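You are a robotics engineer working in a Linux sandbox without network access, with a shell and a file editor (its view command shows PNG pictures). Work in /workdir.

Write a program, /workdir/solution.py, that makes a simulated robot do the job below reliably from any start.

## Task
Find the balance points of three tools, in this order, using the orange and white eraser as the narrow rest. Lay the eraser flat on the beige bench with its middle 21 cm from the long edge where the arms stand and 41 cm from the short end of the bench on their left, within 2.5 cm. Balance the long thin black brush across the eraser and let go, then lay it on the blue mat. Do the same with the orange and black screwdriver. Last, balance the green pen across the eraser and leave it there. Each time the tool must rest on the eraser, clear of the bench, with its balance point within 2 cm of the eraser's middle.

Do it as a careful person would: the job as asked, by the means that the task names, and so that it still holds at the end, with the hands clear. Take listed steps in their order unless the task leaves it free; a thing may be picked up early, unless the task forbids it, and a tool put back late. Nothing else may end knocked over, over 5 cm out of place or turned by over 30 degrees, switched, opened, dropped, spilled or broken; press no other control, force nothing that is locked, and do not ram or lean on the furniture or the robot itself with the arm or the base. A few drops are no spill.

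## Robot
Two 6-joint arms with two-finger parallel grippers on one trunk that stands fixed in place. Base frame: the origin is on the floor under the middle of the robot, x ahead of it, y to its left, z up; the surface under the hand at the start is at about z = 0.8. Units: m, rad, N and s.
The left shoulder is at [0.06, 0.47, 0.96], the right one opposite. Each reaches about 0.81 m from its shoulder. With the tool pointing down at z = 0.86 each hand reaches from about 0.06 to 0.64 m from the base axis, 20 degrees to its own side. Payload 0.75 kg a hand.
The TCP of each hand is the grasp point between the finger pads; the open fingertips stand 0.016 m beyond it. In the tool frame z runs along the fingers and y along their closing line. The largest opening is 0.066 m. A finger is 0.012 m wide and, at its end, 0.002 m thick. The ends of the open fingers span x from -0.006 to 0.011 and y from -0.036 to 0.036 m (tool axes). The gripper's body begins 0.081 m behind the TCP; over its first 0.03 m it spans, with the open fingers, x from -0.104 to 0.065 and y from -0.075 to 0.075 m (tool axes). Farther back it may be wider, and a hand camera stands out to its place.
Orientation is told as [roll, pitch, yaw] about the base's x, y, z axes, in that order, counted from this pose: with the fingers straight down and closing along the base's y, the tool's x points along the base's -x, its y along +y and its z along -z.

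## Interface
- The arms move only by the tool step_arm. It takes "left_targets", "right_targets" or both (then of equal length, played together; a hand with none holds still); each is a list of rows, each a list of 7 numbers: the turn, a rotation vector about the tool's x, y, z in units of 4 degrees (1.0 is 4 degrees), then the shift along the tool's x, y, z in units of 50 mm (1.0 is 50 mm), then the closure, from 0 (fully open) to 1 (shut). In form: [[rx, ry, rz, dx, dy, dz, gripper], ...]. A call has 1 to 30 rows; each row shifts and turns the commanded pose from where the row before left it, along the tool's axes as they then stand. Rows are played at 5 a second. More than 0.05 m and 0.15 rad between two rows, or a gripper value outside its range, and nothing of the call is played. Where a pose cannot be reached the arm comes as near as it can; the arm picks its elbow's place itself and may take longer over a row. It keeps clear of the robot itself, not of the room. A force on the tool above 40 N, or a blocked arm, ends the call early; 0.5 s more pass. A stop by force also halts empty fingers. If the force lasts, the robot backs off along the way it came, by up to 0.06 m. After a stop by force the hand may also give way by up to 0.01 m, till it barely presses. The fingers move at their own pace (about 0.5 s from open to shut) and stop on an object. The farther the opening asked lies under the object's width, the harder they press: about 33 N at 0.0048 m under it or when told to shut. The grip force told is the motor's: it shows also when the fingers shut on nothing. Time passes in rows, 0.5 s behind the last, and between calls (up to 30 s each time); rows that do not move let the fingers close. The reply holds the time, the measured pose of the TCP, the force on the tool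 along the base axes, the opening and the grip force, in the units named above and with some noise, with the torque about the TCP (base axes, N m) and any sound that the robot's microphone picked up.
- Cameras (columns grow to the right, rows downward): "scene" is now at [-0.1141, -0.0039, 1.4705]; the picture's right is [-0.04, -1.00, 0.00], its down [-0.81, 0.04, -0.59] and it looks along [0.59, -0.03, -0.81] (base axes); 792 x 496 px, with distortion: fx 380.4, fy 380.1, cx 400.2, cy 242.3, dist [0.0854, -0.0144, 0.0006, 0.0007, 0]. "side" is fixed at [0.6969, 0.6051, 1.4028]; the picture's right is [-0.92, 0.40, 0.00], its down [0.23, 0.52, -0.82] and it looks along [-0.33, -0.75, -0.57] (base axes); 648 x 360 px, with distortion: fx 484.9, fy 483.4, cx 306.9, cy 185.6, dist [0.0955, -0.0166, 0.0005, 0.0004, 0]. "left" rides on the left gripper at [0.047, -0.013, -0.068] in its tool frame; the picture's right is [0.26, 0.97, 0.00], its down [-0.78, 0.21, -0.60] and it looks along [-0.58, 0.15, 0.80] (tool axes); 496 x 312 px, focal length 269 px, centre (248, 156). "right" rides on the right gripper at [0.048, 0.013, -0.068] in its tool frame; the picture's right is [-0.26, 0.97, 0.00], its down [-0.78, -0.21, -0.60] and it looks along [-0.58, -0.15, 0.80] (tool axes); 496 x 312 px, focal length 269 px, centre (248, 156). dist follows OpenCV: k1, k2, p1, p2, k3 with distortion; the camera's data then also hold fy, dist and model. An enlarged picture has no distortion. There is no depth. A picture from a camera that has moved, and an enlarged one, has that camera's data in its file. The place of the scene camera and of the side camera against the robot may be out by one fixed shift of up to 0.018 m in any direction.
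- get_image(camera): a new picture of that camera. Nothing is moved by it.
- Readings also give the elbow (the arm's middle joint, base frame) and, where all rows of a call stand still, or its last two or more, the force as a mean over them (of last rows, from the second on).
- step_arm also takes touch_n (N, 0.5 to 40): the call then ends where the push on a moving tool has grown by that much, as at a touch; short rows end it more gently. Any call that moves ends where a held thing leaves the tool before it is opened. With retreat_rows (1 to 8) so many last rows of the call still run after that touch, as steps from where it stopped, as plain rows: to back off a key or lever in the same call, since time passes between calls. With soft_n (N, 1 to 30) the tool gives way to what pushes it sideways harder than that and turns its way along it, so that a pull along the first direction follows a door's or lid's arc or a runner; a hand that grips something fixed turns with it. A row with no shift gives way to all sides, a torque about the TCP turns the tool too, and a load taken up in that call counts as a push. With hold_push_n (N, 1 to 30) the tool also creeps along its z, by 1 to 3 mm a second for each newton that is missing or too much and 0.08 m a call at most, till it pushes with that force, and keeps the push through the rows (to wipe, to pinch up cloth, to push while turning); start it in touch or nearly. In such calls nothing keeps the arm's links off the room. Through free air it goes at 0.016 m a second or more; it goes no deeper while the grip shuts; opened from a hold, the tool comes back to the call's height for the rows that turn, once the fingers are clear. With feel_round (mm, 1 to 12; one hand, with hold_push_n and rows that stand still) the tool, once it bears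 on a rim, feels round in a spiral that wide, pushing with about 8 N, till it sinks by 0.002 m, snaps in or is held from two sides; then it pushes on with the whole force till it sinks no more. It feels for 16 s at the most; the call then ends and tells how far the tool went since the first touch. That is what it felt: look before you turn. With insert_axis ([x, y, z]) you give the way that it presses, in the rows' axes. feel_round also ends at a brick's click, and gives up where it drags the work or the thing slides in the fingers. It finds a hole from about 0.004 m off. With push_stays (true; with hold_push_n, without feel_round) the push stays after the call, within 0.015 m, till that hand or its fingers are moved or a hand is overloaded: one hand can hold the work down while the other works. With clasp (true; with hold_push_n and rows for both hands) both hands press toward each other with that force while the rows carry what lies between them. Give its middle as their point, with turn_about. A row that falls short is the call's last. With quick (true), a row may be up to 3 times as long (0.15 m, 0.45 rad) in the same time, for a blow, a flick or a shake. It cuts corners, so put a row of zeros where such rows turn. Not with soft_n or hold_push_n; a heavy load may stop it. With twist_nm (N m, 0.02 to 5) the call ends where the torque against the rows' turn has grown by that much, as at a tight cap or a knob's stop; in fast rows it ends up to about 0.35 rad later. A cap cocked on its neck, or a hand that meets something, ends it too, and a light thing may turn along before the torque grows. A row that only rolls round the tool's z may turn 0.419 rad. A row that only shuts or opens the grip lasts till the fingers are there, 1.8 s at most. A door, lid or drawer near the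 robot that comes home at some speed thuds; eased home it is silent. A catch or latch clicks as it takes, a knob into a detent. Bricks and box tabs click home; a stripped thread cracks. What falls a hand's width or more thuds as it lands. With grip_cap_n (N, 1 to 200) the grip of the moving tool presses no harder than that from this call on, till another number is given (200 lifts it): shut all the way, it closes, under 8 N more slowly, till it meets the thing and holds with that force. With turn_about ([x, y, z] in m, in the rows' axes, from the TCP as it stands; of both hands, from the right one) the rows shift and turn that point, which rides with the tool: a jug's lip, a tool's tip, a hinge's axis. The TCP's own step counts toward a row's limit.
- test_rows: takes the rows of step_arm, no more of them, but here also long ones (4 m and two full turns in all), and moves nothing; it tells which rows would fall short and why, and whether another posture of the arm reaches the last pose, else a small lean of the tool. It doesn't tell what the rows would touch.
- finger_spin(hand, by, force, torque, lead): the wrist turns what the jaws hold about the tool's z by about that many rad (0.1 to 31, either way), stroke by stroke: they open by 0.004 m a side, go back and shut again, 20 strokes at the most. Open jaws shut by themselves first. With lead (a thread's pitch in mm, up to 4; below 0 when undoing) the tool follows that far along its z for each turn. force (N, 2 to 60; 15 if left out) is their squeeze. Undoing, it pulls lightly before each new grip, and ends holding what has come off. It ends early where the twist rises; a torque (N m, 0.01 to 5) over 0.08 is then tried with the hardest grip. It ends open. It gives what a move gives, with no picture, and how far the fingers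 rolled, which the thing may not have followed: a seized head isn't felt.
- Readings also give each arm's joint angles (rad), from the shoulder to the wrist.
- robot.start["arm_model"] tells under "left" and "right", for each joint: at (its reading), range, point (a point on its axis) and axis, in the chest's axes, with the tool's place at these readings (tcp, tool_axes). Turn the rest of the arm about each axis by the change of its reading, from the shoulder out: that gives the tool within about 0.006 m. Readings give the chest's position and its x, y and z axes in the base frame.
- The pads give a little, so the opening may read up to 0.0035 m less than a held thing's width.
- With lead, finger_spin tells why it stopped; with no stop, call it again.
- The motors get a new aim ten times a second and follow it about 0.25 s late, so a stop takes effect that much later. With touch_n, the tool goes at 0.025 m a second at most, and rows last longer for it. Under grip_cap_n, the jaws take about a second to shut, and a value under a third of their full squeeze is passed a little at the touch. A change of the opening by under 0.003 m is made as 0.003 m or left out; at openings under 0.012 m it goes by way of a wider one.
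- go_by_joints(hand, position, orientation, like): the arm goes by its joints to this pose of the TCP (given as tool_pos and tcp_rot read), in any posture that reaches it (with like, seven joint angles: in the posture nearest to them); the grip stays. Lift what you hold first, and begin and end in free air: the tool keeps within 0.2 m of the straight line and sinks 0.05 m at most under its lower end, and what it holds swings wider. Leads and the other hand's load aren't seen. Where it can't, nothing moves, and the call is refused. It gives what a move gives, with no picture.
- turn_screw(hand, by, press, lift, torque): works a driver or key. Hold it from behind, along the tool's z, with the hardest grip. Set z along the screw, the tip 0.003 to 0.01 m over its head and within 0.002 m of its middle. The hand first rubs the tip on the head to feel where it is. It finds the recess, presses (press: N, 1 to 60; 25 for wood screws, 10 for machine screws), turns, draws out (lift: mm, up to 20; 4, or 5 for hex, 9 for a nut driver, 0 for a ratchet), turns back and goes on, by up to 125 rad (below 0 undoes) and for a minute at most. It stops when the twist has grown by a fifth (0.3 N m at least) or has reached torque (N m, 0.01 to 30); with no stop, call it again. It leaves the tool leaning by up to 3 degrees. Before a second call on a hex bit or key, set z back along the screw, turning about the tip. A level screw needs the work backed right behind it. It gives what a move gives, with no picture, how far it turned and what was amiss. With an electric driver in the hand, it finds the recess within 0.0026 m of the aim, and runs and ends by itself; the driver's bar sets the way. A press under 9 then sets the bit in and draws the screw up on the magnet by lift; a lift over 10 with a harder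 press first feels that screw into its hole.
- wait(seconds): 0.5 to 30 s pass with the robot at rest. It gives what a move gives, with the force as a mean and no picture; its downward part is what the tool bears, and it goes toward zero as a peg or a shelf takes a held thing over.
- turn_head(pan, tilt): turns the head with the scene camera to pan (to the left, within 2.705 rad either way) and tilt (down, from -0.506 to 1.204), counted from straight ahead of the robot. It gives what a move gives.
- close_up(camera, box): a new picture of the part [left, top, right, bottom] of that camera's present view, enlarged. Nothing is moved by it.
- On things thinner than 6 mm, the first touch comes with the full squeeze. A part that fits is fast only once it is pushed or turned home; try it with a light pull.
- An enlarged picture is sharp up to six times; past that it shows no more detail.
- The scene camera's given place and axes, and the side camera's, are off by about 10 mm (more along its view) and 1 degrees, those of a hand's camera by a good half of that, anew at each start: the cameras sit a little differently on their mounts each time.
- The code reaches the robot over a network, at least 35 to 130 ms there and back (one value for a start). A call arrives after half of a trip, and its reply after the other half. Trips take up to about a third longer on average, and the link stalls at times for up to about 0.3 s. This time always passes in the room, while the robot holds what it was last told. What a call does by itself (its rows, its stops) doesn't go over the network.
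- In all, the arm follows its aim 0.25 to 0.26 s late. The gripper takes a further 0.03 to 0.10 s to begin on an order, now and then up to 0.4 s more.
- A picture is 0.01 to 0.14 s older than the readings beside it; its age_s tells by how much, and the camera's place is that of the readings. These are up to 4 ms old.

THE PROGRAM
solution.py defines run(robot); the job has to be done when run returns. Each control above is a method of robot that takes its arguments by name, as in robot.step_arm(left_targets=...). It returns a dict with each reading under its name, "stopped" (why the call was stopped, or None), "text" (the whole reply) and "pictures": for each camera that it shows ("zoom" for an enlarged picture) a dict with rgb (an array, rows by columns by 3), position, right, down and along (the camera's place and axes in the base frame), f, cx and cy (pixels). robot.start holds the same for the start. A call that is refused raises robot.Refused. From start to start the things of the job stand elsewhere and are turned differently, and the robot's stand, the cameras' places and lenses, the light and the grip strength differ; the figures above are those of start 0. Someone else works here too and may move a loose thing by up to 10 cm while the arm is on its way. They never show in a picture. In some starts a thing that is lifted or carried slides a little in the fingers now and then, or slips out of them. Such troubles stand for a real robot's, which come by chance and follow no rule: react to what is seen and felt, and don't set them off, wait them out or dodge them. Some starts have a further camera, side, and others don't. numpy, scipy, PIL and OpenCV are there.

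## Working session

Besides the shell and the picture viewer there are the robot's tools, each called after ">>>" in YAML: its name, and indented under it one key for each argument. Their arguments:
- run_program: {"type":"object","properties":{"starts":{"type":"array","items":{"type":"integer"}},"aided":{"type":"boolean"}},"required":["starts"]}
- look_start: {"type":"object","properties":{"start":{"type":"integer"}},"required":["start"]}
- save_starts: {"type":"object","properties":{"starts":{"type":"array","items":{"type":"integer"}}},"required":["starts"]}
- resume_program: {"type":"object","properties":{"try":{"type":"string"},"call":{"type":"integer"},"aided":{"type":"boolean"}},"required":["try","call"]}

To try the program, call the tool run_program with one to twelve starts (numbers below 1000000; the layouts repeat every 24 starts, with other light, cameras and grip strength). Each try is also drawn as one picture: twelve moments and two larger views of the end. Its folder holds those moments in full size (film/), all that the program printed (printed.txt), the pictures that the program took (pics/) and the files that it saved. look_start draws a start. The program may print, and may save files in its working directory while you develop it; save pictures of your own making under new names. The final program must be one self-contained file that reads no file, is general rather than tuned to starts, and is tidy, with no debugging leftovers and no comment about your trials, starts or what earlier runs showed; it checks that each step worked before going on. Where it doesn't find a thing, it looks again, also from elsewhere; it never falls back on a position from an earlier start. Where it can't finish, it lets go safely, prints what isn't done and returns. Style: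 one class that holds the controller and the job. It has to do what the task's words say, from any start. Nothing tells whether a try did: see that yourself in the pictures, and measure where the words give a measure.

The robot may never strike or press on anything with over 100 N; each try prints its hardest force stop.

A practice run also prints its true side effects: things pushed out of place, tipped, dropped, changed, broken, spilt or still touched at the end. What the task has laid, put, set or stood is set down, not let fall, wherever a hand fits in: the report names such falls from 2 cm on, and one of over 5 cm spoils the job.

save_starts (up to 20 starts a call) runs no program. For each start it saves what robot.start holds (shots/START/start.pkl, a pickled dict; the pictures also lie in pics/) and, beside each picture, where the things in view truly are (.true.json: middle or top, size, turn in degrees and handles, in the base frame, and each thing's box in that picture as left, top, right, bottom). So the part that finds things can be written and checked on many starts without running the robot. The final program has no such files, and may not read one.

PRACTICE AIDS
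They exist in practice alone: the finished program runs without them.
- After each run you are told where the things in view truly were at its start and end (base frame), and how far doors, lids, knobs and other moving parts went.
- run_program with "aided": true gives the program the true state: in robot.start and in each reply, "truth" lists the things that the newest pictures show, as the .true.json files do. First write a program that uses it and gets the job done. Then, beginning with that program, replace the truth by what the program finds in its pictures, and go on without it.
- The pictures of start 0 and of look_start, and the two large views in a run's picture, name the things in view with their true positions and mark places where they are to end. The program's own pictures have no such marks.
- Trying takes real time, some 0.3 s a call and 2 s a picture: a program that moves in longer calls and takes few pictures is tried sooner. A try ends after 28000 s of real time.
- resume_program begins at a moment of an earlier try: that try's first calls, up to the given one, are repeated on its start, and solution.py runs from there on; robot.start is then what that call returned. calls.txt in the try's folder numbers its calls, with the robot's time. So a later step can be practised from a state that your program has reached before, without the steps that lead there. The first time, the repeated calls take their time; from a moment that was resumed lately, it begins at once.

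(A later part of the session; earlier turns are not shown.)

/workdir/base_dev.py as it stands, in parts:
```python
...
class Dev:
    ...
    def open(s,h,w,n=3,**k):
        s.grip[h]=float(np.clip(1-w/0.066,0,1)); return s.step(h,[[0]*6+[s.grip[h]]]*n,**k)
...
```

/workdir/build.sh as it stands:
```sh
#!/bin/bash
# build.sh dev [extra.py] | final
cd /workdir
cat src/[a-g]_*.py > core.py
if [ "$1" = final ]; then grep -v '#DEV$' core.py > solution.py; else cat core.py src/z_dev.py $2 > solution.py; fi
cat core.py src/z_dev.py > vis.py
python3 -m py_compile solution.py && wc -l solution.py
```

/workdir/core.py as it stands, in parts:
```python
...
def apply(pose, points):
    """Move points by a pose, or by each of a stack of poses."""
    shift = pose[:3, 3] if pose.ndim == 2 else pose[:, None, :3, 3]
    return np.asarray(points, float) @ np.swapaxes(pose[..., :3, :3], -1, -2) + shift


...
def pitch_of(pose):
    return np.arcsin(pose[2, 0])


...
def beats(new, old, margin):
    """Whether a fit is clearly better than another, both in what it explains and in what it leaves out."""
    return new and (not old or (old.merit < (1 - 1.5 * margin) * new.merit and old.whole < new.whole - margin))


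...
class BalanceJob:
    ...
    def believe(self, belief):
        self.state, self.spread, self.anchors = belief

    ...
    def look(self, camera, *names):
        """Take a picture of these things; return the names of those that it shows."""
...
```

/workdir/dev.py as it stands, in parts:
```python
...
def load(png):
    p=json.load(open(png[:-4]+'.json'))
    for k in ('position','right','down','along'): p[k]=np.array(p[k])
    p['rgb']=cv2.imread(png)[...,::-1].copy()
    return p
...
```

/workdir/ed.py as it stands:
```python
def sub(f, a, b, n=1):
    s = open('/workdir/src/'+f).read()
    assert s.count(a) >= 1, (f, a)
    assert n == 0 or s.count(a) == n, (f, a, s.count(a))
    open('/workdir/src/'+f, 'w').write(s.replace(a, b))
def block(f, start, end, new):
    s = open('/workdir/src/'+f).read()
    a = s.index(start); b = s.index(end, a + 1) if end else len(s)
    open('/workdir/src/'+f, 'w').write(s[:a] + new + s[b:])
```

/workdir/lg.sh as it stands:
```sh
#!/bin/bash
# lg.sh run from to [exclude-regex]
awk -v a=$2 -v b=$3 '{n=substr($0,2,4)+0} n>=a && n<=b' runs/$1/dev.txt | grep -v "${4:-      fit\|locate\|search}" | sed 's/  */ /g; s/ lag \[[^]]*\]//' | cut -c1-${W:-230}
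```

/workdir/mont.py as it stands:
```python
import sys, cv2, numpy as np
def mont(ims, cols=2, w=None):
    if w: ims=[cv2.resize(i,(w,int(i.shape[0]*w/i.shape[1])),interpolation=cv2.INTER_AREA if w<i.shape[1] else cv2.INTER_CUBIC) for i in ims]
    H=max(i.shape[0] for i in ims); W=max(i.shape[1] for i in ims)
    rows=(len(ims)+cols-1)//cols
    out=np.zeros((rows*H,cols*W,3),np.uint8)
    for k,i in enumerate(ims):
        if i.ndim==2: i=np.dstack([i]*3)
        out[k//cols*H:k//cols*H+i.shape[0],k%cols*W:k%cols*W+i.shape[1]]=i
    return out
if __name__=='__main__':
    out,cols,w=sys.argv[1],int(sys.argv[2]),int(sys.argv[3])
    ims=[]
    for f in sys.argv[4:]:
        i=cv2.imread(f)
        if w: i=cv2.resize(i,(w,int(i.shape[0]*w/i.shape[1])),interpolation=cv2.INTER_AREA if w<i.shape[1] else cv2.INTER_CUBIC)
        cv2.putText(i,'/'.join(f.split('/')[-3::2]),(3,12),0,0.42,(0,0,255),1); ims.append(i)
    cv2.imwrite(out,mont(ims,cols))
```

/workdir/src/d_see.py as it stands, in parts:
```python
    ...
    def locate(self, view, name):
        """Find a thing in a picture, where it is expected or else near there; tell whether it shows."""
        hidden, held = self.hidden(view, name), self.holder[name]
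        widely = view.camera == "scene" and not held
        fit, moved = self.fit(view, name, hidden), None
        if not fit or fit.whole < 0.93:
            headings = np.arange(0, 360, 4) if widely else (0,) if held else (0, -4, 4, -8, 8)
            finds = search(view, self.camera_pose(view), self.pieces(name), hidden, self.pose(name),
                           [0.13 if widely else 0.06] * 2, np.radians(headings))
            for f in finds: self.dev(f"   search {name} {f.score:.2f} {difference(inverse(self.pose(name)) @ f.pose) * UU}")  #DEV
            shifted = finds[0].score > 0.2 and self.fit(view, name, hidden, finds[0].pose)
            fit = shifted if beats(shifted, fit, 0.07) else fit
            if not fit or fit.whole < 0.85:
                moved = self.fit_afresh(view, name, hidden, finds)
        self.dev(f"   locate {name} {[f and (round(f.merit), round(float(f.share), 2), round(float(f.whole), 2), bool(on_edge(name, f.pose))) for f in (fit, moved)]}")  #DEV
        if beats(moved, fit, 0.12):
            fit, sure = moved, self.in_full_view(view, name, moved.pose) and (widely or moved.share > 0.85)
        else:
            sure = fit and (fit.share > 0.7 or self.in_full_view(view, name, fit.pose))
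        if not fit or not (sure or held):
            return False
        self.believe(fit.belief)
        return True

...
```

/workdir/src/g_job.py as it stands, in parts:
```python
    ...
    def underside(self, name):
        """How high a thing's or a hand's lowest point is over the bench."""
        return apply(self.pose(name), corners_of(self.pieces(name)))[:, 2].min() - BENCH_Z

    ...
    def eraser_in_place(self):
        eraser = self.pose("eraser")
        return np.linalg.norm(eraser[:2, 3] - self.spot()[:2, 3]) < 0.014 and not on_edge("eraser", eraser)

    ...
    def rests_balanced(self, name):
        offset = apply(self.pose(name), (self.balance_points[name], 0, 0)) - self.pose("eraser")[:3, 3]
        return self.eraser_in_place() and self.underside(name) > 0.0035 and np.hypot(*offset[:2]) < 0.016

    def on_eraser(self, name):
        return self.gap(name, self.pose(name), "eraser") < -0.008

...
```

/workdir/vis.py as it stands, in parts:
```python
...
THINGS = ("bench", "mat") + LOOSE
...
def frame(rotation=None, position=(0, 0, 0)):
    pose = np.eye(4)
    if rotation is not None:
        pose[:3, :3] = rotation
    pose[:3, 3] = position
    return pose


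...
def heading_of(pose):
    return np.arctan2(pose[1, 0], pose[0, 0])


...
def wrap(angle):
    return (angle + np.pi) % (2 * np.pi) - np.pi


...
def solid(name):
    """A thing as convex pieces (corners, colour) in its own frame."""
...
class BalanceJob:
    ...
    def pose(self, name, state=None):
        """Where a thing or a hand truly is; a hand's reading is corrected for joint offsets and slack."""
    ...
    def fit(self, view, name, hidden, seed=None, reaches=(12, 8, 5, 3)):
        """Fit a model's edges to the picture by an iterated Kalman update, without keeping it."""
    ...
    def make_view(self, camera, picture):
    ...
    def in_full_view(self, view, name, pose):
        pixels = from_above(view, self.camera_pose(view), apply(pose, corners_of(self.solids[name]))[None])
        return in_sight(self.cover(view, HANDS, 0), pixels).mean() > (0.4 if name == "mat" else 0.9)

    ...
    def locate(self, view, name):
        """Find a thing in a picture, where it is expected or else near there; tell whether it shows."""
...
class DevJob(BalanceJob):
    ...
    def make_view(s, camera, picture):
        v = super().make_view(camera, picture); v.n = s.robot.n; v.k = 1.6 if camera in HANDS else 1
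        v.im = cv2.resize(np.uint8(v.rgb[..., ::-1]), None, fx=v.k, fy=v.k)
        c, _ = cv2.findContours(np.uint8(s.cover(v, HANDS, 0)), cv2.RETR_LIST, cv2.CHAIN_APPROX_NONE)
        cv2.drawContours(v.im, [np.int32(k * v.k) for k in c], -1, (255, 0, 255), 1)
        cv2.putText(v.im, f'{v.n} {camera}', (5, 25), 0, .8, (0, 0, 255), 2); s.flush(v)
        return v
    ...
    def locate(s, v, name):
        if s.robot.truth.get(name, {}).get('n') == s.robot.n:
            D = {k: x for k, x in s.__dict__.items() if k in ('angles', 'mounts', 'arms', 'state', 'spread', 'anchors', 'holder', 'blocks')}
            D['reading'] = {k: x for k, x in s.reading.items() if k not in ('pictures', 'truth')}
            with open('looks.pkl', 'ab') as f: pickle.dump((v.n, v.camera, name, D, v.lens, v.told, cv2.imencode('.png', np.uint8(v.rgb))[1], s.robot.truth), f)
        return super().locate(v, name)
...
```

>>> run_program:
  starts: [18,42,37]
  aided: true

```text
start 18: the program ran to its end; ended at 449 s after 446 calls; force stops 0; side effects: none; picture: runs/018_start18/film.png
truly, at the start (base frame, m): eraser middle [0.276, -0.03, 0.806], turned -180.0 degrees; test bench top [0.61, -0.45, 0.8], turned -180.0 degrees; flux brush middle [0.295, 0.202, 0.804], turned -180.0 degrees; rework mat top [0.64, 0.138, 0.802], turned -1.0 degrees; cross screwdriver middle [0.408, 0.374, 0.815], turned -180.0 degrees; pen middle [0.431, -0.103, 0.805], turned -180.0 degrees
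truly, at the end (base frame, m): eraser middle [0.418, 0.004, 0.806], turned 179.0 degrees; test bench top [0.61, -0.45, 0.8], turned -180.0 degrees; flux brush middle [0.6, 0.106, 0.807], turned 149.0 degrees; rework mat top [0.64, 0.138, 0.802], turned -1.0 degrees; cross screwdriver middle [0.629, 0.187, 0.818], turned 165.0 degrees; pen middle [0.415, 0.004, 0.817], turned -91.0 degrees; near tester power switch middle [0.566, -0.773, 0.936], turned to 90.0 degrees (shut 0.0, open 90.0)
truly, parts that move: near tester power switch turns from 0 (shut) to 90 (open) degrees: 90 at the start, 90 to 90 on the way, 90 at the end; spray bottle trigger turns from 0 (shut) to 20 (open) degrees: -0 at the start, -0 to -0 on the way, -0 at the end
mode off
The brush doesn't lie on the eraser as it should.
BAL brush False under 5.4 pitch -5.9 eraser at [-45.9  21.8] true [-47.2  24.7] tilt 6 [0.799, 0.825]
The brush balances -2 mm from its middle toward its tip.
BAL brush True under 12.5 pitch 0.2 eraser at [-1.9 -0.2] true [-1.  0.] tilt 0 [0.812, 0.821]
The screwdriver doesn't lie on the eraser as it should.
BAL screwdriver False under 2.6 pitch -2.7 eraser at [12.4 -0.7] true [12.  0.] tilt 11 [0.8, 0.839]
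The screwdriver balances -16 mm from its middle toward its tip.
BAL screwdriver True under 7.7 pitch 0.1 eraser at [-16.4  -2.9] true [-16.1  -3.4] tilt 4 [0.806, 0.849]
The pen doesn't lie on the eraser as it should.
BAL pen False under 0.6 pitch -11.2 eraser at [-19.5   1.2] true [-22.   3.] tilt 21 [0.795, 0.835]
The pen balances -0 mm from its middle toward its tip.
BAL pen True under 12.5 pitch 0.0 eraser at [-0.1  1.8] true [-0.1  3. ] tilt 18 [0.81, 0.824]
Done: the brush and the screwdriver lie on the mat, and the pen is balanced.

start 42: the program ran to its end; ended at 411 s after 383 calls; force stops 0; side effects: none; picture: runs/018_start42/film.png
truly, at the start (base frame, m): eraser middle [0.276, -0.03, 0.806], turned 180.0 degrees; test bench top [0.61, -0.45, 0.8], turned 180.0 degrees; flux brush middle [0.295, 0.202, 0.804], turned 180.0 degrees; rework mat top [0.64, 0.138, 0.802], turned -1.0 degrees; cross screwdriver middle [0.408, 0.374, 0.815], turned 180.0 degrees; pen middle [0.431, -0.103, 0.805], turned 180.0 degrees; rework mat middle [0.64, 0.138, 0.801], turned -1.0 degrees
truly, at the end (base frame, m): eraser middle [0.418, 0.001, 0.806], turned -180.0 degrees; test bench top [0.61, -0.45, 0.8], turned 180.0 degrees; flux brush middle [0.57, 0.097, 0.807], turned 135.0 degrees; rework mat top [0.64, 0.138, 0.802], turned -1.0 degrees; cross screwdriver middle [0.419, 0.018, 0.827], turned 90.0 degrees; pen middle [0.431, -0.103, 0.805], turned 180.0 degrees; near tester start button middle [0.502, -0.782, 0.931], slid to -0.0 (shut 0.0, open 0.004); near tester power switch middle [0.566, -0.773, 0.936], turned to 90.0 degrees (shut 0.0, open 90.0)
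truly, parts that move: near tester power switch turns from 0 (shut) to 90 (open) degrees: 90 at the start, 90 to 90 on the way, 90 at the end; near tester start button slides from 0 (shut) to 4 (open) mm: -0 at the start, -0 to -0 on the way, -0 at the end
mode off
The brush doesn't lie on the eraser as it should.
BAL brush False under 3.8 pitch -5.5 eraser at [-47.3 -24.8] true [-47.2 -24.7] tilt 6 [0.799, 0.825]
The brush balances -2 mm from its middle toward its tip.
BAL brush True under 12.2 pitch 0.3 eraser at [-2.5 -2.2] true [-2. -2.] tilt 0 [0.812, 0.821]
Setback: the right arm stopped: stopped in row 4 (right hand): the held thing left the tool; the commanded pose is now the measured one.
Setback: the screwdriver isn't in the fingers.
The screwdriver balances -16 mm from its middle toward its tip.
BAL screwdriver True under 7.9 pitch -0.2 eraser at [-16.2  -0.1] true [-17.   1.] tilt 22 [0.801, 0.854]
Setback: the screwdriver isn't where it was.
Setback: the screwdriver isn't where it was.
Setback: the screwdriver isn't where it was.
Setback: the screwdriver isn't where it was.
Setback: the screwdriver isn't where it was.
Setback: the screwdriver isn't where it was.
Not done: the screwdriver isn't on the mat; the pen isn't balanced.

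start 37: the program ran to its end; ended at 662 s after 687 calls; force stops 0; side effects: none; picture: runs/018_start37/film.png
truly, at the start (base frame, m): eraser middle [0.24, -0.125, 0.806], turned -180.0 degrees; test bench top [0.61, -0.55, 0.8], turned -180.0 degrees; flux brush middle [0.424, 0.027, 0.804], turned -180.0 degrees; rework mat top [0.728, -0.118, 0.802], turned -88.0 degrees; cross screwdriver middle [0.482, 0.269, 0.815], turned -180.0 degrees; pen middle [0.385, -0.349, 0.805], turned -180.0 degrees; small board tray middle [0.612, -0.475, 0.832], turned 180.0 degrees; rework mat middle [0.728, -0.118, 0.801], turned -88.0 degrees
truly, at the end (base frame, m): eraser middle [0.416, -0.096, 0.806], turned 180.0 degrees; test bench top [0.61, -0.55, 0.8], turned -180.0 degrees; flux brush middle [0.688, -0.109, 0.807], turned 46.0 degrees; rework mat top [0.728, -0.118, 0.802], turned -88.0 degrees; cross screwdriver middle [0.731, -0.176, 0.818], turned 32.0 degrees; pen middle [0.413, -0.107, 0.817], turned -90.0 degrees; small board tray middle [0.612, -0.475, 0.832], turned 180.0 degrees; near tester start button middle [0.502, -0.882, 0.931], slid to -0.0 (shut 0.0, open 0.004)
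truly, parts that move: near tester start button slides from 0 (shut) to 4 (open) mm: -0 at the start, -0 to -0 on the way, -0 at the end; tray clamp air switch turns from 0 (shut) to 90 (open) degrees: 0 at the start, 0 to 0 on the way, 0 at the end; spray bottle trigger turns from 0 (shut) to 20 (open) degrees: -0 at the start, -0 to -0 on the way, -0 at the end; main switch turns from 0 (shut) to 90 (open) degrees: 90 at the start, 90 to 90 on the way, 90 at the end
mode guess
Setback: the eraser isn't where it was.
Setback: the eraser isn't where it was.
The brush has tipped toward its back end.
BAL brush False under 1.9 pitch 6.3 eraser at [ 28.3 -24.2] true [ 31. -23.] tilt 7 [0.8, 0.828]
The brush doesn't lie on the eraser as it should.
BAL brush False under 1.7 pitch 6.3 eraser at [27.3 24.3] true [30. 24.] tilt 7 [0.8, 0.828]
The brush has tipped toward its back end.
BAL brush False under 2.0 pitch 6.3 eraser at [ 26.8 -24.1] true [ 28.6 -24.5] tilt 7 [0.8, 0.828]
The brush balances +7 mm from its middle toward its tip.
BAL brush True under 11.3 pitch -0.5 eraser at [6.9 0.3] true [ 8.  -0.1] tilt 0 [0.812, 0.821]
The screwdriver has tipped toward its tip.
BAL screwdriver False under 0.3 pitch -9.5 eraser at [-31.9  -1.5] true [-36.  -1.] tilt 6 [0.797, 0.849]
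The screwdriver has tipped toward its tip.
BAL screwdriver False under 0.3 pitch -9.8 eraser at [-27.3  -1.7] true [-31.   -1.5] tilt 6 [0.797, 0.85]
The screwdriver has tipped toward its tip.
BAL screwdriver False under 0.4 pitch -10.7 eraser at [-20.8  -1.4] true [-24.   -0.6] tilt 7 [0.797, 0.853]
The screwdriver balances -18 mm from its middle toward its tip.
BAL screwdriver True under 8.0 pitch -0.3 eraser at [-17.6   2. ] true [-17.    1.3] tilt 3 [0.806, 0.849]
The pen has tipped toward its tip.
BAL pen False under -0.2 pitch -12.4 eraser at [-14.6   3.3] true [-17.   5.] tilt 12 [0.796, 0.835]
The pen balances -10 mm from its middle toward its tip.
BAL pen True under 12.1 pitch -0.1 eraser at [-10.   2.] true [-11.   3.] tilt 0 [0.812, 0.822]
Done: the brush and the screwdriver lie on the mat, and the pen is balanced.
```

```bash
cd /workdir && grep -n "BAL screwdriver" runs/018_start42/dev.txt | cut -c1-60; N=$(grep "BAL screwdriver" runs/018_start42/dev.txt | tail -1 | cut -c2-4); W=190 ./lg.sh 018_start42 $((N-1)) $((N+12)) "move\| bench \| mat \| pen "; python mont.py m.png 3 520 $(ls runs/018_start42/ov_*.jpg | awk -F_ -v N=$N '{n=$3+0; if(n>=N-1 && n<=N+22) print}' | head -9)
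```

```text
739:[286   285] BAL screwdriver True under 7.9 pitch -0.2 er
[285 285] fit right screwdriver 215/229 m0
[285 285] locate screwdriver [(451, 0.94, 0.93, False), None]
[285 285] fit right eraser 33/40 m0
[285 285] search eraser 0.33 [0. 0. 0. 0. 0. 0.]
[285 285] fit right eraser 33/40 m0
[285 285] locate eraser [(81, 0.82, 0.87, False), None]
[285 285] fit right brush 48/50 m1
[285 285] look right screwdriver [416.7 17.1 824.2] h90.7 p-0.1 ERR [-2.3 -0.9 -2.8] h0.7 tilt 22 [0.801, 0.854]
[285 285] look right eraser [416.8 0.8 805.9] h-179.4 p0.3 ERR [-1.2 -0.2 -0.1] h0.6 tilt 0 [0.8, 0.812]
[286 285] fit scene screwdriver 242/336 m1
[286 285] search screwdriver 0.78 [0. 0. 0. 0. 0. 0.]
[286 285] search screwdriver 0.57 [-113.9 7.4 -0.1 -0.3 -2. 176. ]
[286 285] fit scene screwdriver 242/336 m1
[286 285] fit scene screwdriver 225/314 m1
[286 285] fit scene screwdriver 57/286 m2
[286 285] locate screwdriver [(567, 0.72, 0.81, False), (511, 0.72, 0.82, False)]
[286 285] fit scene eraser 66/66 m3
[286 285] locate eraser [(163, 1.0, 1.0, False), None]
[286 285] fit scene brush 134/151 m0
[286 285] look scene screwdriver [416.9 16.7 824.1] h90.8 p-0.2 ERR [-2.1 -1.3 -2.9] h0.8 tilt 22 [0.801, 0.854]
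[286 285] look scene eraser [417.3 0.4 805.9] h-179.5 p0.3 ERR [-0.7 -0.6 -0.1] h0.5 tilt 0 [0.8, 0.812]
[286 285] BAL screwdriver True under 7.9 pitch -0.2 eraser at [-16.2 -0.1] true [-17. 1.] tilt 22 [0.801, 0.854]
[286 285] plan screwdriver->mat cost 7.1 left at [-42. 0. 8.6] way -1.0 tilt 36 open 60 clear 11 goal [598.7 146.6 815.3] h134 q [[1.08, -0.66, 0.71, 1.17], [0.89, -0.38, 0.52, 0.57]] (0.1s)
[286 285] plan screwdriver->bench cost 5.5 right at [-69. 0. 8.1] way 1.0 tilt 10 open 60 clear 33 goal [332.7 79.2 813. ] h60 q [[1.02, 0.13, 1.07, -0.82], [1.04, -0.01, 1.05, 0.08]] (0.0s)
[290 295] fit left screwdriver 135/206 m1
[290 295] search screwdriver 0.64 [ 2. -0. 0. 0. 0. 0.]
[290 295] fit left screwdriver 133/205 m1
[290 295] fit left screwdriver 130/206 m0
[290 295] locate screwdriver [(143, 0.66, 0.56, False), (118, 0.63, 0.52, False)]
[290 295] fit left eraser 35/48 m1
[290 295] fit left brush 143/144 m1
[290 295] look left screwdriver [417. 16.7 823.8] h90.9 p0.0 ERR [-2. -1.3 -3.2] h0.9 tilt 22 [0.801, 0.854]
[293 298] fit left screwdriver 129/194 m1
[293 298] search screwdriver 0.55 [0. 0. 0. 0. 0. 0.]
[293 298] fit left screwdriver 129/194 m1
[293 298] fit left screwdriver 137/195 m0
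[293 298] locate screwdriver [(115, 0.66, 0.53, False), (144, 0.7, 0.58, False)]
[293 298] look left MISSED screwdriver [417. 16.7 823.8] h90.9 p0.0 ERR [-2. -1.3 -3.2] h0.9 tilt 22 [0.801, 0.854]
[294 298] fit scene screwdriver 156/232 m0
[294 298] search screwdriver 0.55 [ 0.2 14. -0. 0. 0. 8. ]
[294 298] search screwdriver 0.41 [-108.1 -6.3 0.1 -0.1 -0.2 -168. ]
[294 298] fit scene screwdriver 156/233 m0
[294 298] fit scene screwdriver 156/231 m3
[294 298] fit scene screwdriver 55/262 m2
[294 298] locate screwdriver [(292, 0.67, 0.74, False), (293, 0.68, 0.75, False)]
[294 298] look scene MISSED screwdriver [417. 16.7 823.8] h90.9 p0.0 ERR [-2. -1.3 -3.2] h0.9 tilt 22 [0.801, 0.854]
[294 298] SURVEY
```

View /workdir/m.png

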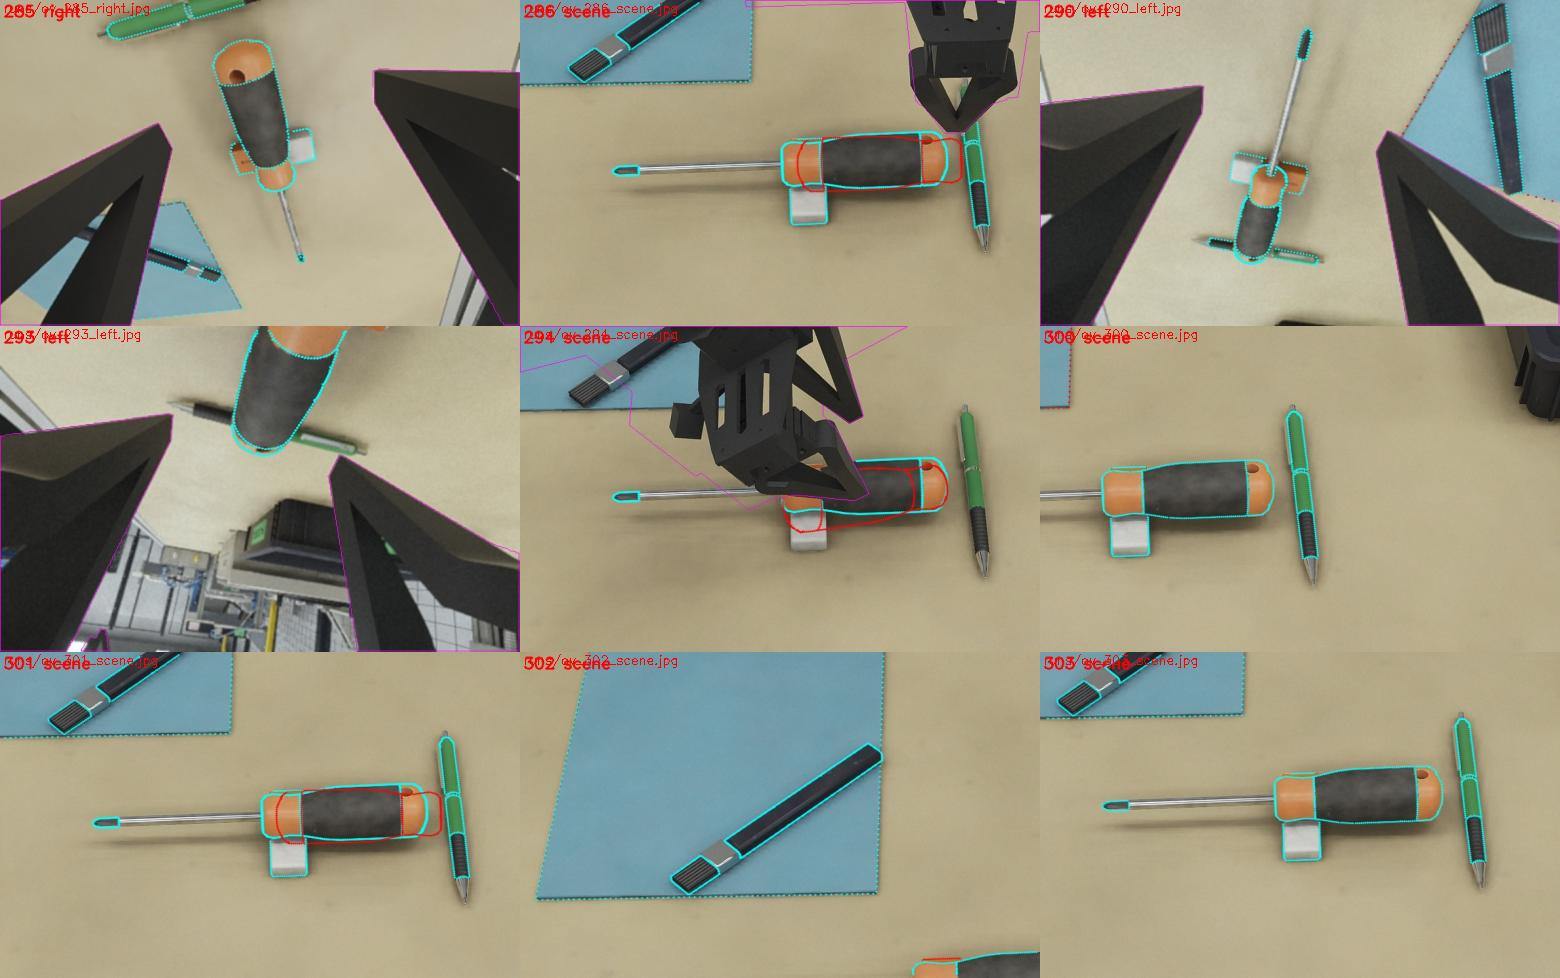

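```bash
cd /workdir && cat > t11.py <<'EOF'
# acceptance statistics: right belief vs. shifted belief
import sys, glob, vis
from vis import *
rng=np.random.default_rng(1); R={}
class J(BalanceJob):
    def __init__(s): s.solids={n:solid(n) for n in THINGS}; s.log=[]
    def dev(s,t): s.log.append(t.strip())
    def dev_fit(s,*a): pass
j=J(); mode=sys.argv[1]
for f in sys.argv[2:]:
    fh=open(f+'/looks.pkl','rb')
    while True:
        try: n,cam,name,D,lens,told,png,T=pickle.load(fh)
        except EOFError: break
        if name=='mat' or D['holder'][name] or n<16: continue
        j.__dict__.update(D); j.log=[]
        if np.linalg.norm(j.pose(name)[:3,3]-T[name]['centre'])>.012: continue
        v=j.make_view(cam,dict(rgb=cv2.imdecode(png,1),f=lens.f,cx=lens.centre[0]+.5,cy=lens.centre[1]+.5,right=told[:3,0],down=told[:3,1],along=told[:3,2],position=told[:3,3]))
        p0=j.pose(name)
        if mode=='shift':
            if j.in_full_view(v,name,p0): continue
            a=heading_of(p0)+(rng.uniform(0,7) if rng.random()<.5 else rng.choice([0,np.pi])+rng.normal()*.05)
            j.anchors[name]=frame(None,rng.uniform(.02,.08)*np.array([np.cos(a),np.sin(a),0]))@j.anchors[name]
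        ok=j.locate(v,name); p=j.pose(name)
        bad=np.linalg.norm(p[:3,3]-p0[:3,3])>.012 or abs(wrap(heading_of(p)-heading_of(p0)))>.3
        R.setdefault((name,'scene' if cam=='scene' else 'hand'),[]).append((ok and not bad,ok and bad,not ok))
        if mode=='none' and (bad or not ok) and not (name=='eraser' and cam!='scene' and any(D['holder'].values())): print(f[-11:],n,cam,name,ok,bad,j.log[-1][7:])
for k,v in sorted(R.items()): print(k,'right/wrong/missed',np.sum(v,axis=0))
EOF
RUNS="runs/013_* runs/017_* runs/018_*"; python t11.py shift $RUNS > a.txt & python t11.py none $RUNS; wait; cat a.txt
```

```text
013_start75 212 right screwdriver False False screwdriver [(233, 0.64, 0.65, False), (233, 0.64, 0.65, False)]
013_start75 222 scene eraser False False eraser [None, None]
013_start75 225 scene eraser False False eraser [None, None]
013_start79 149 right brush False False brush [(87, 0.69, 0.71, False), None]
013_start79 308 right screwdriver False False screwdriver [(125, 0.61, 0.52, False), (122, 0.61, 0.52, False)]
013_start79 311 right screwdriver False False screwdriver [(190, 0.64, 0.58, False), (182, 0.63, 0.56, False)]
013_start79 382 right screwdriver False False screwdriver [(140, 0.59, 0.54, False), (155, 0.6, 0.56, False)]
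018_start37 22 right eraser False False eraser [(179, 0.7, 0.86, False), None]
018_start37 23 scene eraser False False eraser [None, None]
018_start37 40 right eraser False False eraser [(178, 0.7, 0.86, False), None]
018_start37 41 scene eraser False False eraser [None, None]
018_start42 293 left screwdriver False False screwdriver [(115, 0.66, 0.53, False), (144, 0.7, 0.58, False)]
018_start42 294 scene screwdriver False False screwdriver [(292, 0.67, 0.74, False), (293, 0.68, 0.75, False)]
018_start42 309 left screwdriver False False screwdriver [(135, 0.69, 0.58, False), (117, 0.68, 0.55, False)]
018_start42 310 scene screwdriver False False screwdriver [(315, 0.66, 0.71, False), (367, 0.72, 0.81, False)]
018_start42 327 left screwdriver False False screwdriver [(135, 0.67, 0.55, False), (154, 0.69, 0.58, False)]
018_start42 328 scene screwdriver False False screwdriver [(266, 0.67, 0.73, False), (280, 0.68, 0.75, False)]
018_start42 345 left screwdriver False False screwdriver [(165, 0.69, 0.59, False), (157, 0.69, 0.59, False)]
018_start42 346 scene screwdriver False False screwdriver [(259, 0.66, 0.73, False), (264, 0.66, 0.74, False)]
018_start42 361 left screwdriver False False screwdriver [(54, 0.62, 0.47, False), (66, 0.64, 0.5, False)]
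018_start42 362 scene screwdriver False False screwdriver [(367, 0.67, 0.73, False), (402, 0.71, 0.8, False)]
018_start42 377 left screwdriver False False screwdriver [(132, 0.68, 0.59, False), (135, 0.67, 0.59, False)]
018_start42 378 scene screwdriver False False screwdriver [(313, 0.66, 0.72, False), (371, 0.7, 0.8, False)]
('brush', 'hand') right/wrong/missed [82  0  1]
('brush', 'scene') right/wrong/missed [42  0  0]
('eraser', 'hand') right/wrong/missed [85  0 59]
('eraser', 'scene') right/wrong/missed [127   0   4]
('pen', 'hand') right/wrong/missed [47  0  0]
('pen', 'scene') right/wrong/missed [30  0  0]
('screwdriver', 'hand') right/wrong/missed [128   0  10]
('screwdriver', 'scene') right/wrong/missed [55  0  6]
('brush', 'hand') right/wrong/missed [ 0  0 37]
('brush', 'scene') right/wrong/missed [0 0 2]
('eraser', 'hand') right/wrong/missed [ 2  0 71]
('eraser', 'scene') right/wrong/missed [ 0  0 32]
('pen', 'hand') right/wrong/missed [0 1 7]
('screwdriver', 'hand') right/wrong/missed [ 4  0 55]
('screwdriver', 'scene') right/wrong/missed [ 0  0 10]
```

```bash
cd /workdir && grep -n "SURVEY\|^.\{12\}plan\|MISSED" runs/018_start37/dev.txt | cut -c1-150 | head -40
```

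```text
3:[  0     0] SURVEY
43:[ 15    10] plan eraser->bench cost 0.6 right at [-3.   0.   9.9] way -1.0 tilt 0 open 50 clear 77 goal [406.2 -79.1 806.1] h180 q [[1.67, -0.0, 0.
63:[ 22    24]   look right MISSED eraser [ 237.4 -115.6  806.1] h-179.6 p0.1 ERR [-2.6  9.4  0.1] h0.4 tilt 0 [0.8, 0.812]
67:[ 23    24]   look scene MISSED eraser [ 237.4 -115.6  806.1] h-179.6 p0.1 ERR [-2.6  9.4  0.1] h0.4 tilt 0 [0.8, 0.812]
68:[ 23    24] SURVEY
101:[ 33    34] plan eraser->bench cost 0.6 right at [-3.   0.   9.9] way -1.0 tilt 0 open 50 clear 77 goal [416.  -89.2 806.1] h180 q [[1.69, 0.0, 0.
123:[ 40    44]   look right MISSED eraser [ 236.7 -121.1  805.9] h-179.4 p0.2 ERR [-3.3  3.9 -0.1] h0.6 tilt 0 [0.8, 0.812]
127:[ 41    44]   look scene MISSED eraser [ 236.7 -121.1  805.9] h-179.4 p0.2 ERR [-3.3  3.9 -0.1] h0.6 tilt 0 [0.8, 0.812]
128:[ 41    44] SURVEY
161:[ 51    53] plan eraser->bench cost 1.1 right at [-1.  0. 11.] way -1.0 tilt 10 open 50 clear 90 goal [415.2 -93.5 806.1] h-180 q [[1.78, -0.23, 0
193:[ 69    73]   look scene MISSED eraser [ 236.7 -121.6  820.5] h-180.0 p0.5 ERR [-4.3  3.4  0.5] h0.0 tilt 0 [0.814, 0.826] inhand [ 3.  -0.1 11.2]
202:[ 73    77]   look scene MISSED eraser [413.5 -94.5 824.2] h-179.9 p-0.6 ERR [-3.5  2.5  1.2] h0.1 tilt 0 [0.817, 0.83] inhand [ 2.5 -0.1 12.1] [ 
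226:[ 90    92] plan brush->eraser cost 8.5 right at [-4.9  0.  13.4] way -1.0 tilt 31 open 42 clear 46 goal [415.4 -76.1 816.6] h-90 q [[0.72, -0.55,
227:[ 90    92] plan brush->bench cost 1.2 left at [25.   0.  12.7] way -1.0 tilt 10 open 42 clear 62 goal [304.2 -44.8 804.4] h90 q [[0.99, 0.16, 1.0
304:[139   146] plan brush->eraser cost 0.6 right at [-5.   0.  11.6] way 1.0 tilt 0 open 42 clear 37 goal [ 416.8 -110.3  816.6] h90 q [[1.27, 0.0, 1
346:[162   173]   look right MISSED eraser [416.8 -94.3 805.8] h-179.9 p0.2 ERR [-2.2  1.7 -0.2] h0.1 tilt 0 [0.8, 0.812]
362:[166   176]   look right MISSED eraser [416.6 -94.5 805.8] h-179.9 p0.2 ERR [-2.4  1.5 -0.2] h0.1 tilt 0 [0.8, 0.812]
405:[185   193] plan brush->eraser cost 0.5 right at [-10.    0.   11.6] way 1.0 tilt 0 open 42 clear 21 goal [ 417.  -105.2  816.6] h90 q [[1.4, 0.11
445:[204   211]   look right MISSED eraser [416.9 -94.3 805.8] h-179.8 p0.3 ERR [-2.1  1.7 -0.2] h0.2 tilt 0 [0.8, 0.812]
465:[210   215]   look right MISSED eraser [416.9 -94.5 805.8] h-179.8 p0.3 ERR [-2.1  1.5 -0.2] h0.2 tilt 0 [0.8, 0.812]
516:[229   233] plan brush->eraser cost 0.5 right at [-10.    0.   11.6] way 1.0 tilt 0 open 42 clear 20 goal [ 416.1 -105.3  816.6] h90 q [[1.21, 0.1
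554:[246   248]   look right MISSED eraser [415.7 -94.2 805.9] h-179.7 p0.3 ERR [-3.3  1.8 -0.1] h0.3 tilt 0 [0.8, 0.812]
571:[251   252]   look right MISSED eraser [415.7 -94.3 805.9] h-179.8 p0.3 ERR [-3.3  1.7 -0.1] h0.2 tilt 0 [0.8, 0.812]
612:[268   267] plan brush->eraser cost 0.5 right at [-15.    0.   11.6] way 1.0 tilt 0 open 42 clear 24 goal [ 416.  -100.2  816.6] h90 q [[1.41, 0.1
651:[285   283]   look right MISSED eraser [415.7 -94.3 805.9] h-179.7 p0.3 ERR [-3.3  1.7 -0.1] h0.3 tilt 0 [0.8, 0.812]
672:[292   288]   look right MISSED eraser [415.7 -94.4 805.9] h-179.8 p0.3 ERR [-3.3  1.6 -0.1] h0.2 tilt 0 [0.8, 0.812]
714:[312   306] plan brush->mat cost 13.5 right at [-48.8   0.   12.9] way 1.0 tilt 40 open 42 clear 33 goal [ 684.2 -107.1  807.3] h47 q [[1.65, 1.02
715:[312   306] plan brush->bench cost 13.5 right at [-15.    0.   11.6] way 1.0 tilt 0 open 42 clear 8 goal [ 505.  -167.6  804.5] h90 q [[1.13, 0.02
769:[329   326]   look right MISSED mat [ 724.4 -115.3  801.4] h92.0 p0.0 ERR [-3.6  2.7  0.4] h-180.0 tilt 0 [0.8, 0.803]
796:[346   341] plan screwdriver->eraser none
797:[346   341] plan screwdriver->bench cost 1.3 left at [-49.   0.   7.] way -1.0 tilt 0 open 60 clear 277 goal [304.4  42.8 812.8] h90 q [[1.2, 0.03
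884:[387   385] plan screwdriver->eraser cost 0.6 right at [-67.   0.   7.] way 1.0 tilt 0 open 60 clear 45 goal [415.1 -61.4 824.9] h90 q [[1.05, -0.
933:[408   411]   look right MISSED eraser [415.1 -94.6 805.9] h-179.9 p0.3 ERR [-3.9  1.4 -0.1] h0.1 tilt 0 [0.8, 0.812]
951:[413   414]   look right MISSED eraser [415.1 -94.6 805.9] h-180.0 p0.3 ERR [-3.9  1.4 -0.1] h0.0 tilt 0 [0.8, 0.812]
992:[430   430] plan screwdriver->eraser cost 0.4 right at [-67.   0.   7.] way 1.0 tilt 0 open 60 clear 17 goal [414.9 -65.9 824.9] h91 q [[0.99, -0.
1042:[449   446]   look right MISSED eraser [415.4 -94.5 806. ] h179.4 p0.3 ERR [-3.6  0.5 -0. ] h-0.6 tilt 0 [0.8, 0.812]
1061:[453   449]   look right MISSED eraser [415.4 -94.2 806. ] h179.8 p0.3 ERR [-3.6  0.8 -0. ] h-0.2 tilt 0 [0.8, 0.812]
1102:[470   464] plan screwdriver->eraser cost 0.4 right at [-67.   0.   7.] way 1.0 tilt 0 open 60 clear 20 goal [414.6 -71.3 824.9] h91 q [[1.03, -0
1150:[488   479]   look right MISSED eraser [414.7 -94.9 806. ] h179.7 p0.3 ERR [-4.3  1.1 -0. ] h-0.3 tilt 0 [0.8, 0.812]
1170:[493   483]   look right MISSED eraser [414.8 -94.8 806. ] h179.8 p0.3 ERR [-4.2  1.2 -0. ] h-0.2 tilt 0 [0.8, 0.812]
```

```bash
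cd /workdir && python - <<'EOF'
from ed import *
sub('d_see.py','sure = fit and (fit.share > 0.7 or self.in_full_view(view, name, fit.pose))','sure = fit and (fit.share > 0.49 or self.in_full_view(view, name, fit.pose))')
EOF
./build.sh dev; sed -i "s/^        if mode=='none' and (bad/        if mode=='shift' and ok and bad: print(f[-11:],n,cam,name,j.log[-1][7:],apply(inverse(p0),p[:3,3])*1000)\n        if mode=='none' and (bad/" t11.py; RUNS="runs/013_* runs/017_* runs/018_*"; python t11.py shift $RUNS $RUNS $RUNS > a.txt & python t11.py none $RUNS; wait; cat a.txt
```

```text
1471 solution.py
013_start75 222 scene eraser False False eraser [None, None]
013_start75 225 scene eraser False False eraser [None, None]
018_start37 23 scene eraser False False eraser [None, None]
018_start37 41 scene eraser False False eraser [None, None]
('brush', 'hand') right/wrong/missed [83  0  0]
('brush', 'scene') right/wrong/missed [42  0  0]
('eraser', 'hand') right/wrong/missed [92  0 52]
('eraser', 'scene') right/wrong/missed [127   0   4]
('pen', 'hand') right/wrong/missed [47  0  0]
('pen', 'scene') right/wrong/missed [30  0  0]
('screwdriver', 'hand') right/wrong/missed [138   0   0]
('screwdriver', 'scene') right/wrong/missed [61  0  0]
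013_start79 149 right brush brush [(12, 0.64, 0.41, False), None] [44.6 -0.7  0.8]
018_start37 602 right pen pen [(71, 0.86, 0.86, False), None] [52.6 -4.4 -0.1]
017_start18 101 left brush brush [(93, 0.91, 0.88, False), None] [-34.4   0.1  -0.5]
018_start37 236 right brush brush [(105, 0.77, 0.67, False), (130, 0.72, 0.68, False)] [22.3  1.3 -2.4]
013_start74 160 left brush brush [(80, 0.94, 0.82, False), (105, 0.93, 0.91, False)] [26.1  5.4 -0. ]
013_start79 149 right brush brush [(-5, 0.53, 0.3, False), None] [55.4 -0.3  0.4]
018_start18 68 left brush brush [(54, 0.67, 0.55, False), (125, 0.77, 0.66, False)] [64.2 -0.2 -0. ]
018_start42 140 left brush brush [(90, 0.84, 0.85, False), (185, 0.88, 0.91, False)] [-35.6  -0.5  -0.2]
('brush', 'hand') right/wrong/missed [  0   7 104]
('brush', 'scene') right/wrong/missed [0 0 6]
('eraser', 'hand') right/wrong/missed [  3   0 216]
('eraser', 'scene') right/wrong/missed [ 0  0 96]
('pen', 'hand') right/wrong/missed [ 0  1 23]
('screwdriver', 'hand') right/wrong/missed [ 15   0 162]
('screwdriver', 'scene') right/wrong/missed [ 0  0 30]
```

```bash
cd /workdir && python - <<'EOF'
from ed import *
block('d_see.py','        if beats(moved, fit, 0.12):','    def look(self','''        if beats(moved, fit, 0.12):
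            sure = held or (self.in_full_view(view, name, moved.pose) and (widely or moved.share > 0.85))
            fit = moved if sure else None
        if fit:
            self.believe(fit.belief)
        return bool(fit)

''')
block('g_job.py','    def rests_balanced(','    def on_eraser(','''    def rests_balanced(self, name):
        pose = self.pose(name)
        offset = apply(pose, (self.balance_points[name], 0, 0)) - self.pose("eraser")[:3, 3]
        clear = self.underside(name) > 0.004 and abs(pitch_of(pose)) < 0.075
        return self.eraser_in_place() and clear and np.hypot(*offset[:2]) < 0.016

''')
EOF
./build.sh dev; sed -n '/def locate/,/def look/p' core.py; df -h /workdir | tail -1; du -sh runs; rm -rf runs/016_start18/pics/[2-9]?? runs/016_start18/pics/[3-9]??_* runs/016_start18/pics/1???_*
```

```text
1471 solution.py
    def locate(self, view, name):
        """Find a thing in a picture, where it is expected or else near there; tell whether it shows."""
        hidden, held = self.hidden(view, name), self.holder[name]
        widely = view.camera == "scene" and not held
        fit, moved = self.fit(view, name, hidden), None
        if not fit or fit.whole < 0.93:
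            headings = np.arange(0, 360, 4) if widely else (0,) if held else (0, -4, 4, -8, 8)
            finds = search(view, self.camera_pose(view), self.pieces(name), hidden, self.pose(name),
                           [0.13 if widely else 0.06] * 2, np.radians(headings))
            for f in finds: self.dev(f"   search {name} {f.score:.2f} {difference(inverse(self.pose(name)) @ f.pose) * UU}")  #DEV
            shifted = finds[0].score > 0.2 and self.fit(view, name, hidden, finds[0].pose)
            fit = shifted if beats(shifted, fit, 0.07) else fit
            if not fit or fit.whole < 0.85:
                moved = self.fit_afresh(view, name, hidden, finds)
        self.dev(f"   locate {name} {[f and (round(f.merit), round(float(f.share), 2), round(float(f.whole), 2), bool(on_edge(name, f.pose))) for f in (fit, moved)]}")  #DEV
        if beats(moved, fit, 0.12):
            sure = held or (self.in_full_view(view, name, moved.pose) and (widely or moved.share > 0.85))
            fit = moved if sure else None
        if fit:
            self.believe(fit.belief)
        return bool(fit)

    def look(self, camera, *names):
/dev/vda        252G  4.9G   77G   6% /
3.3G	runs
```

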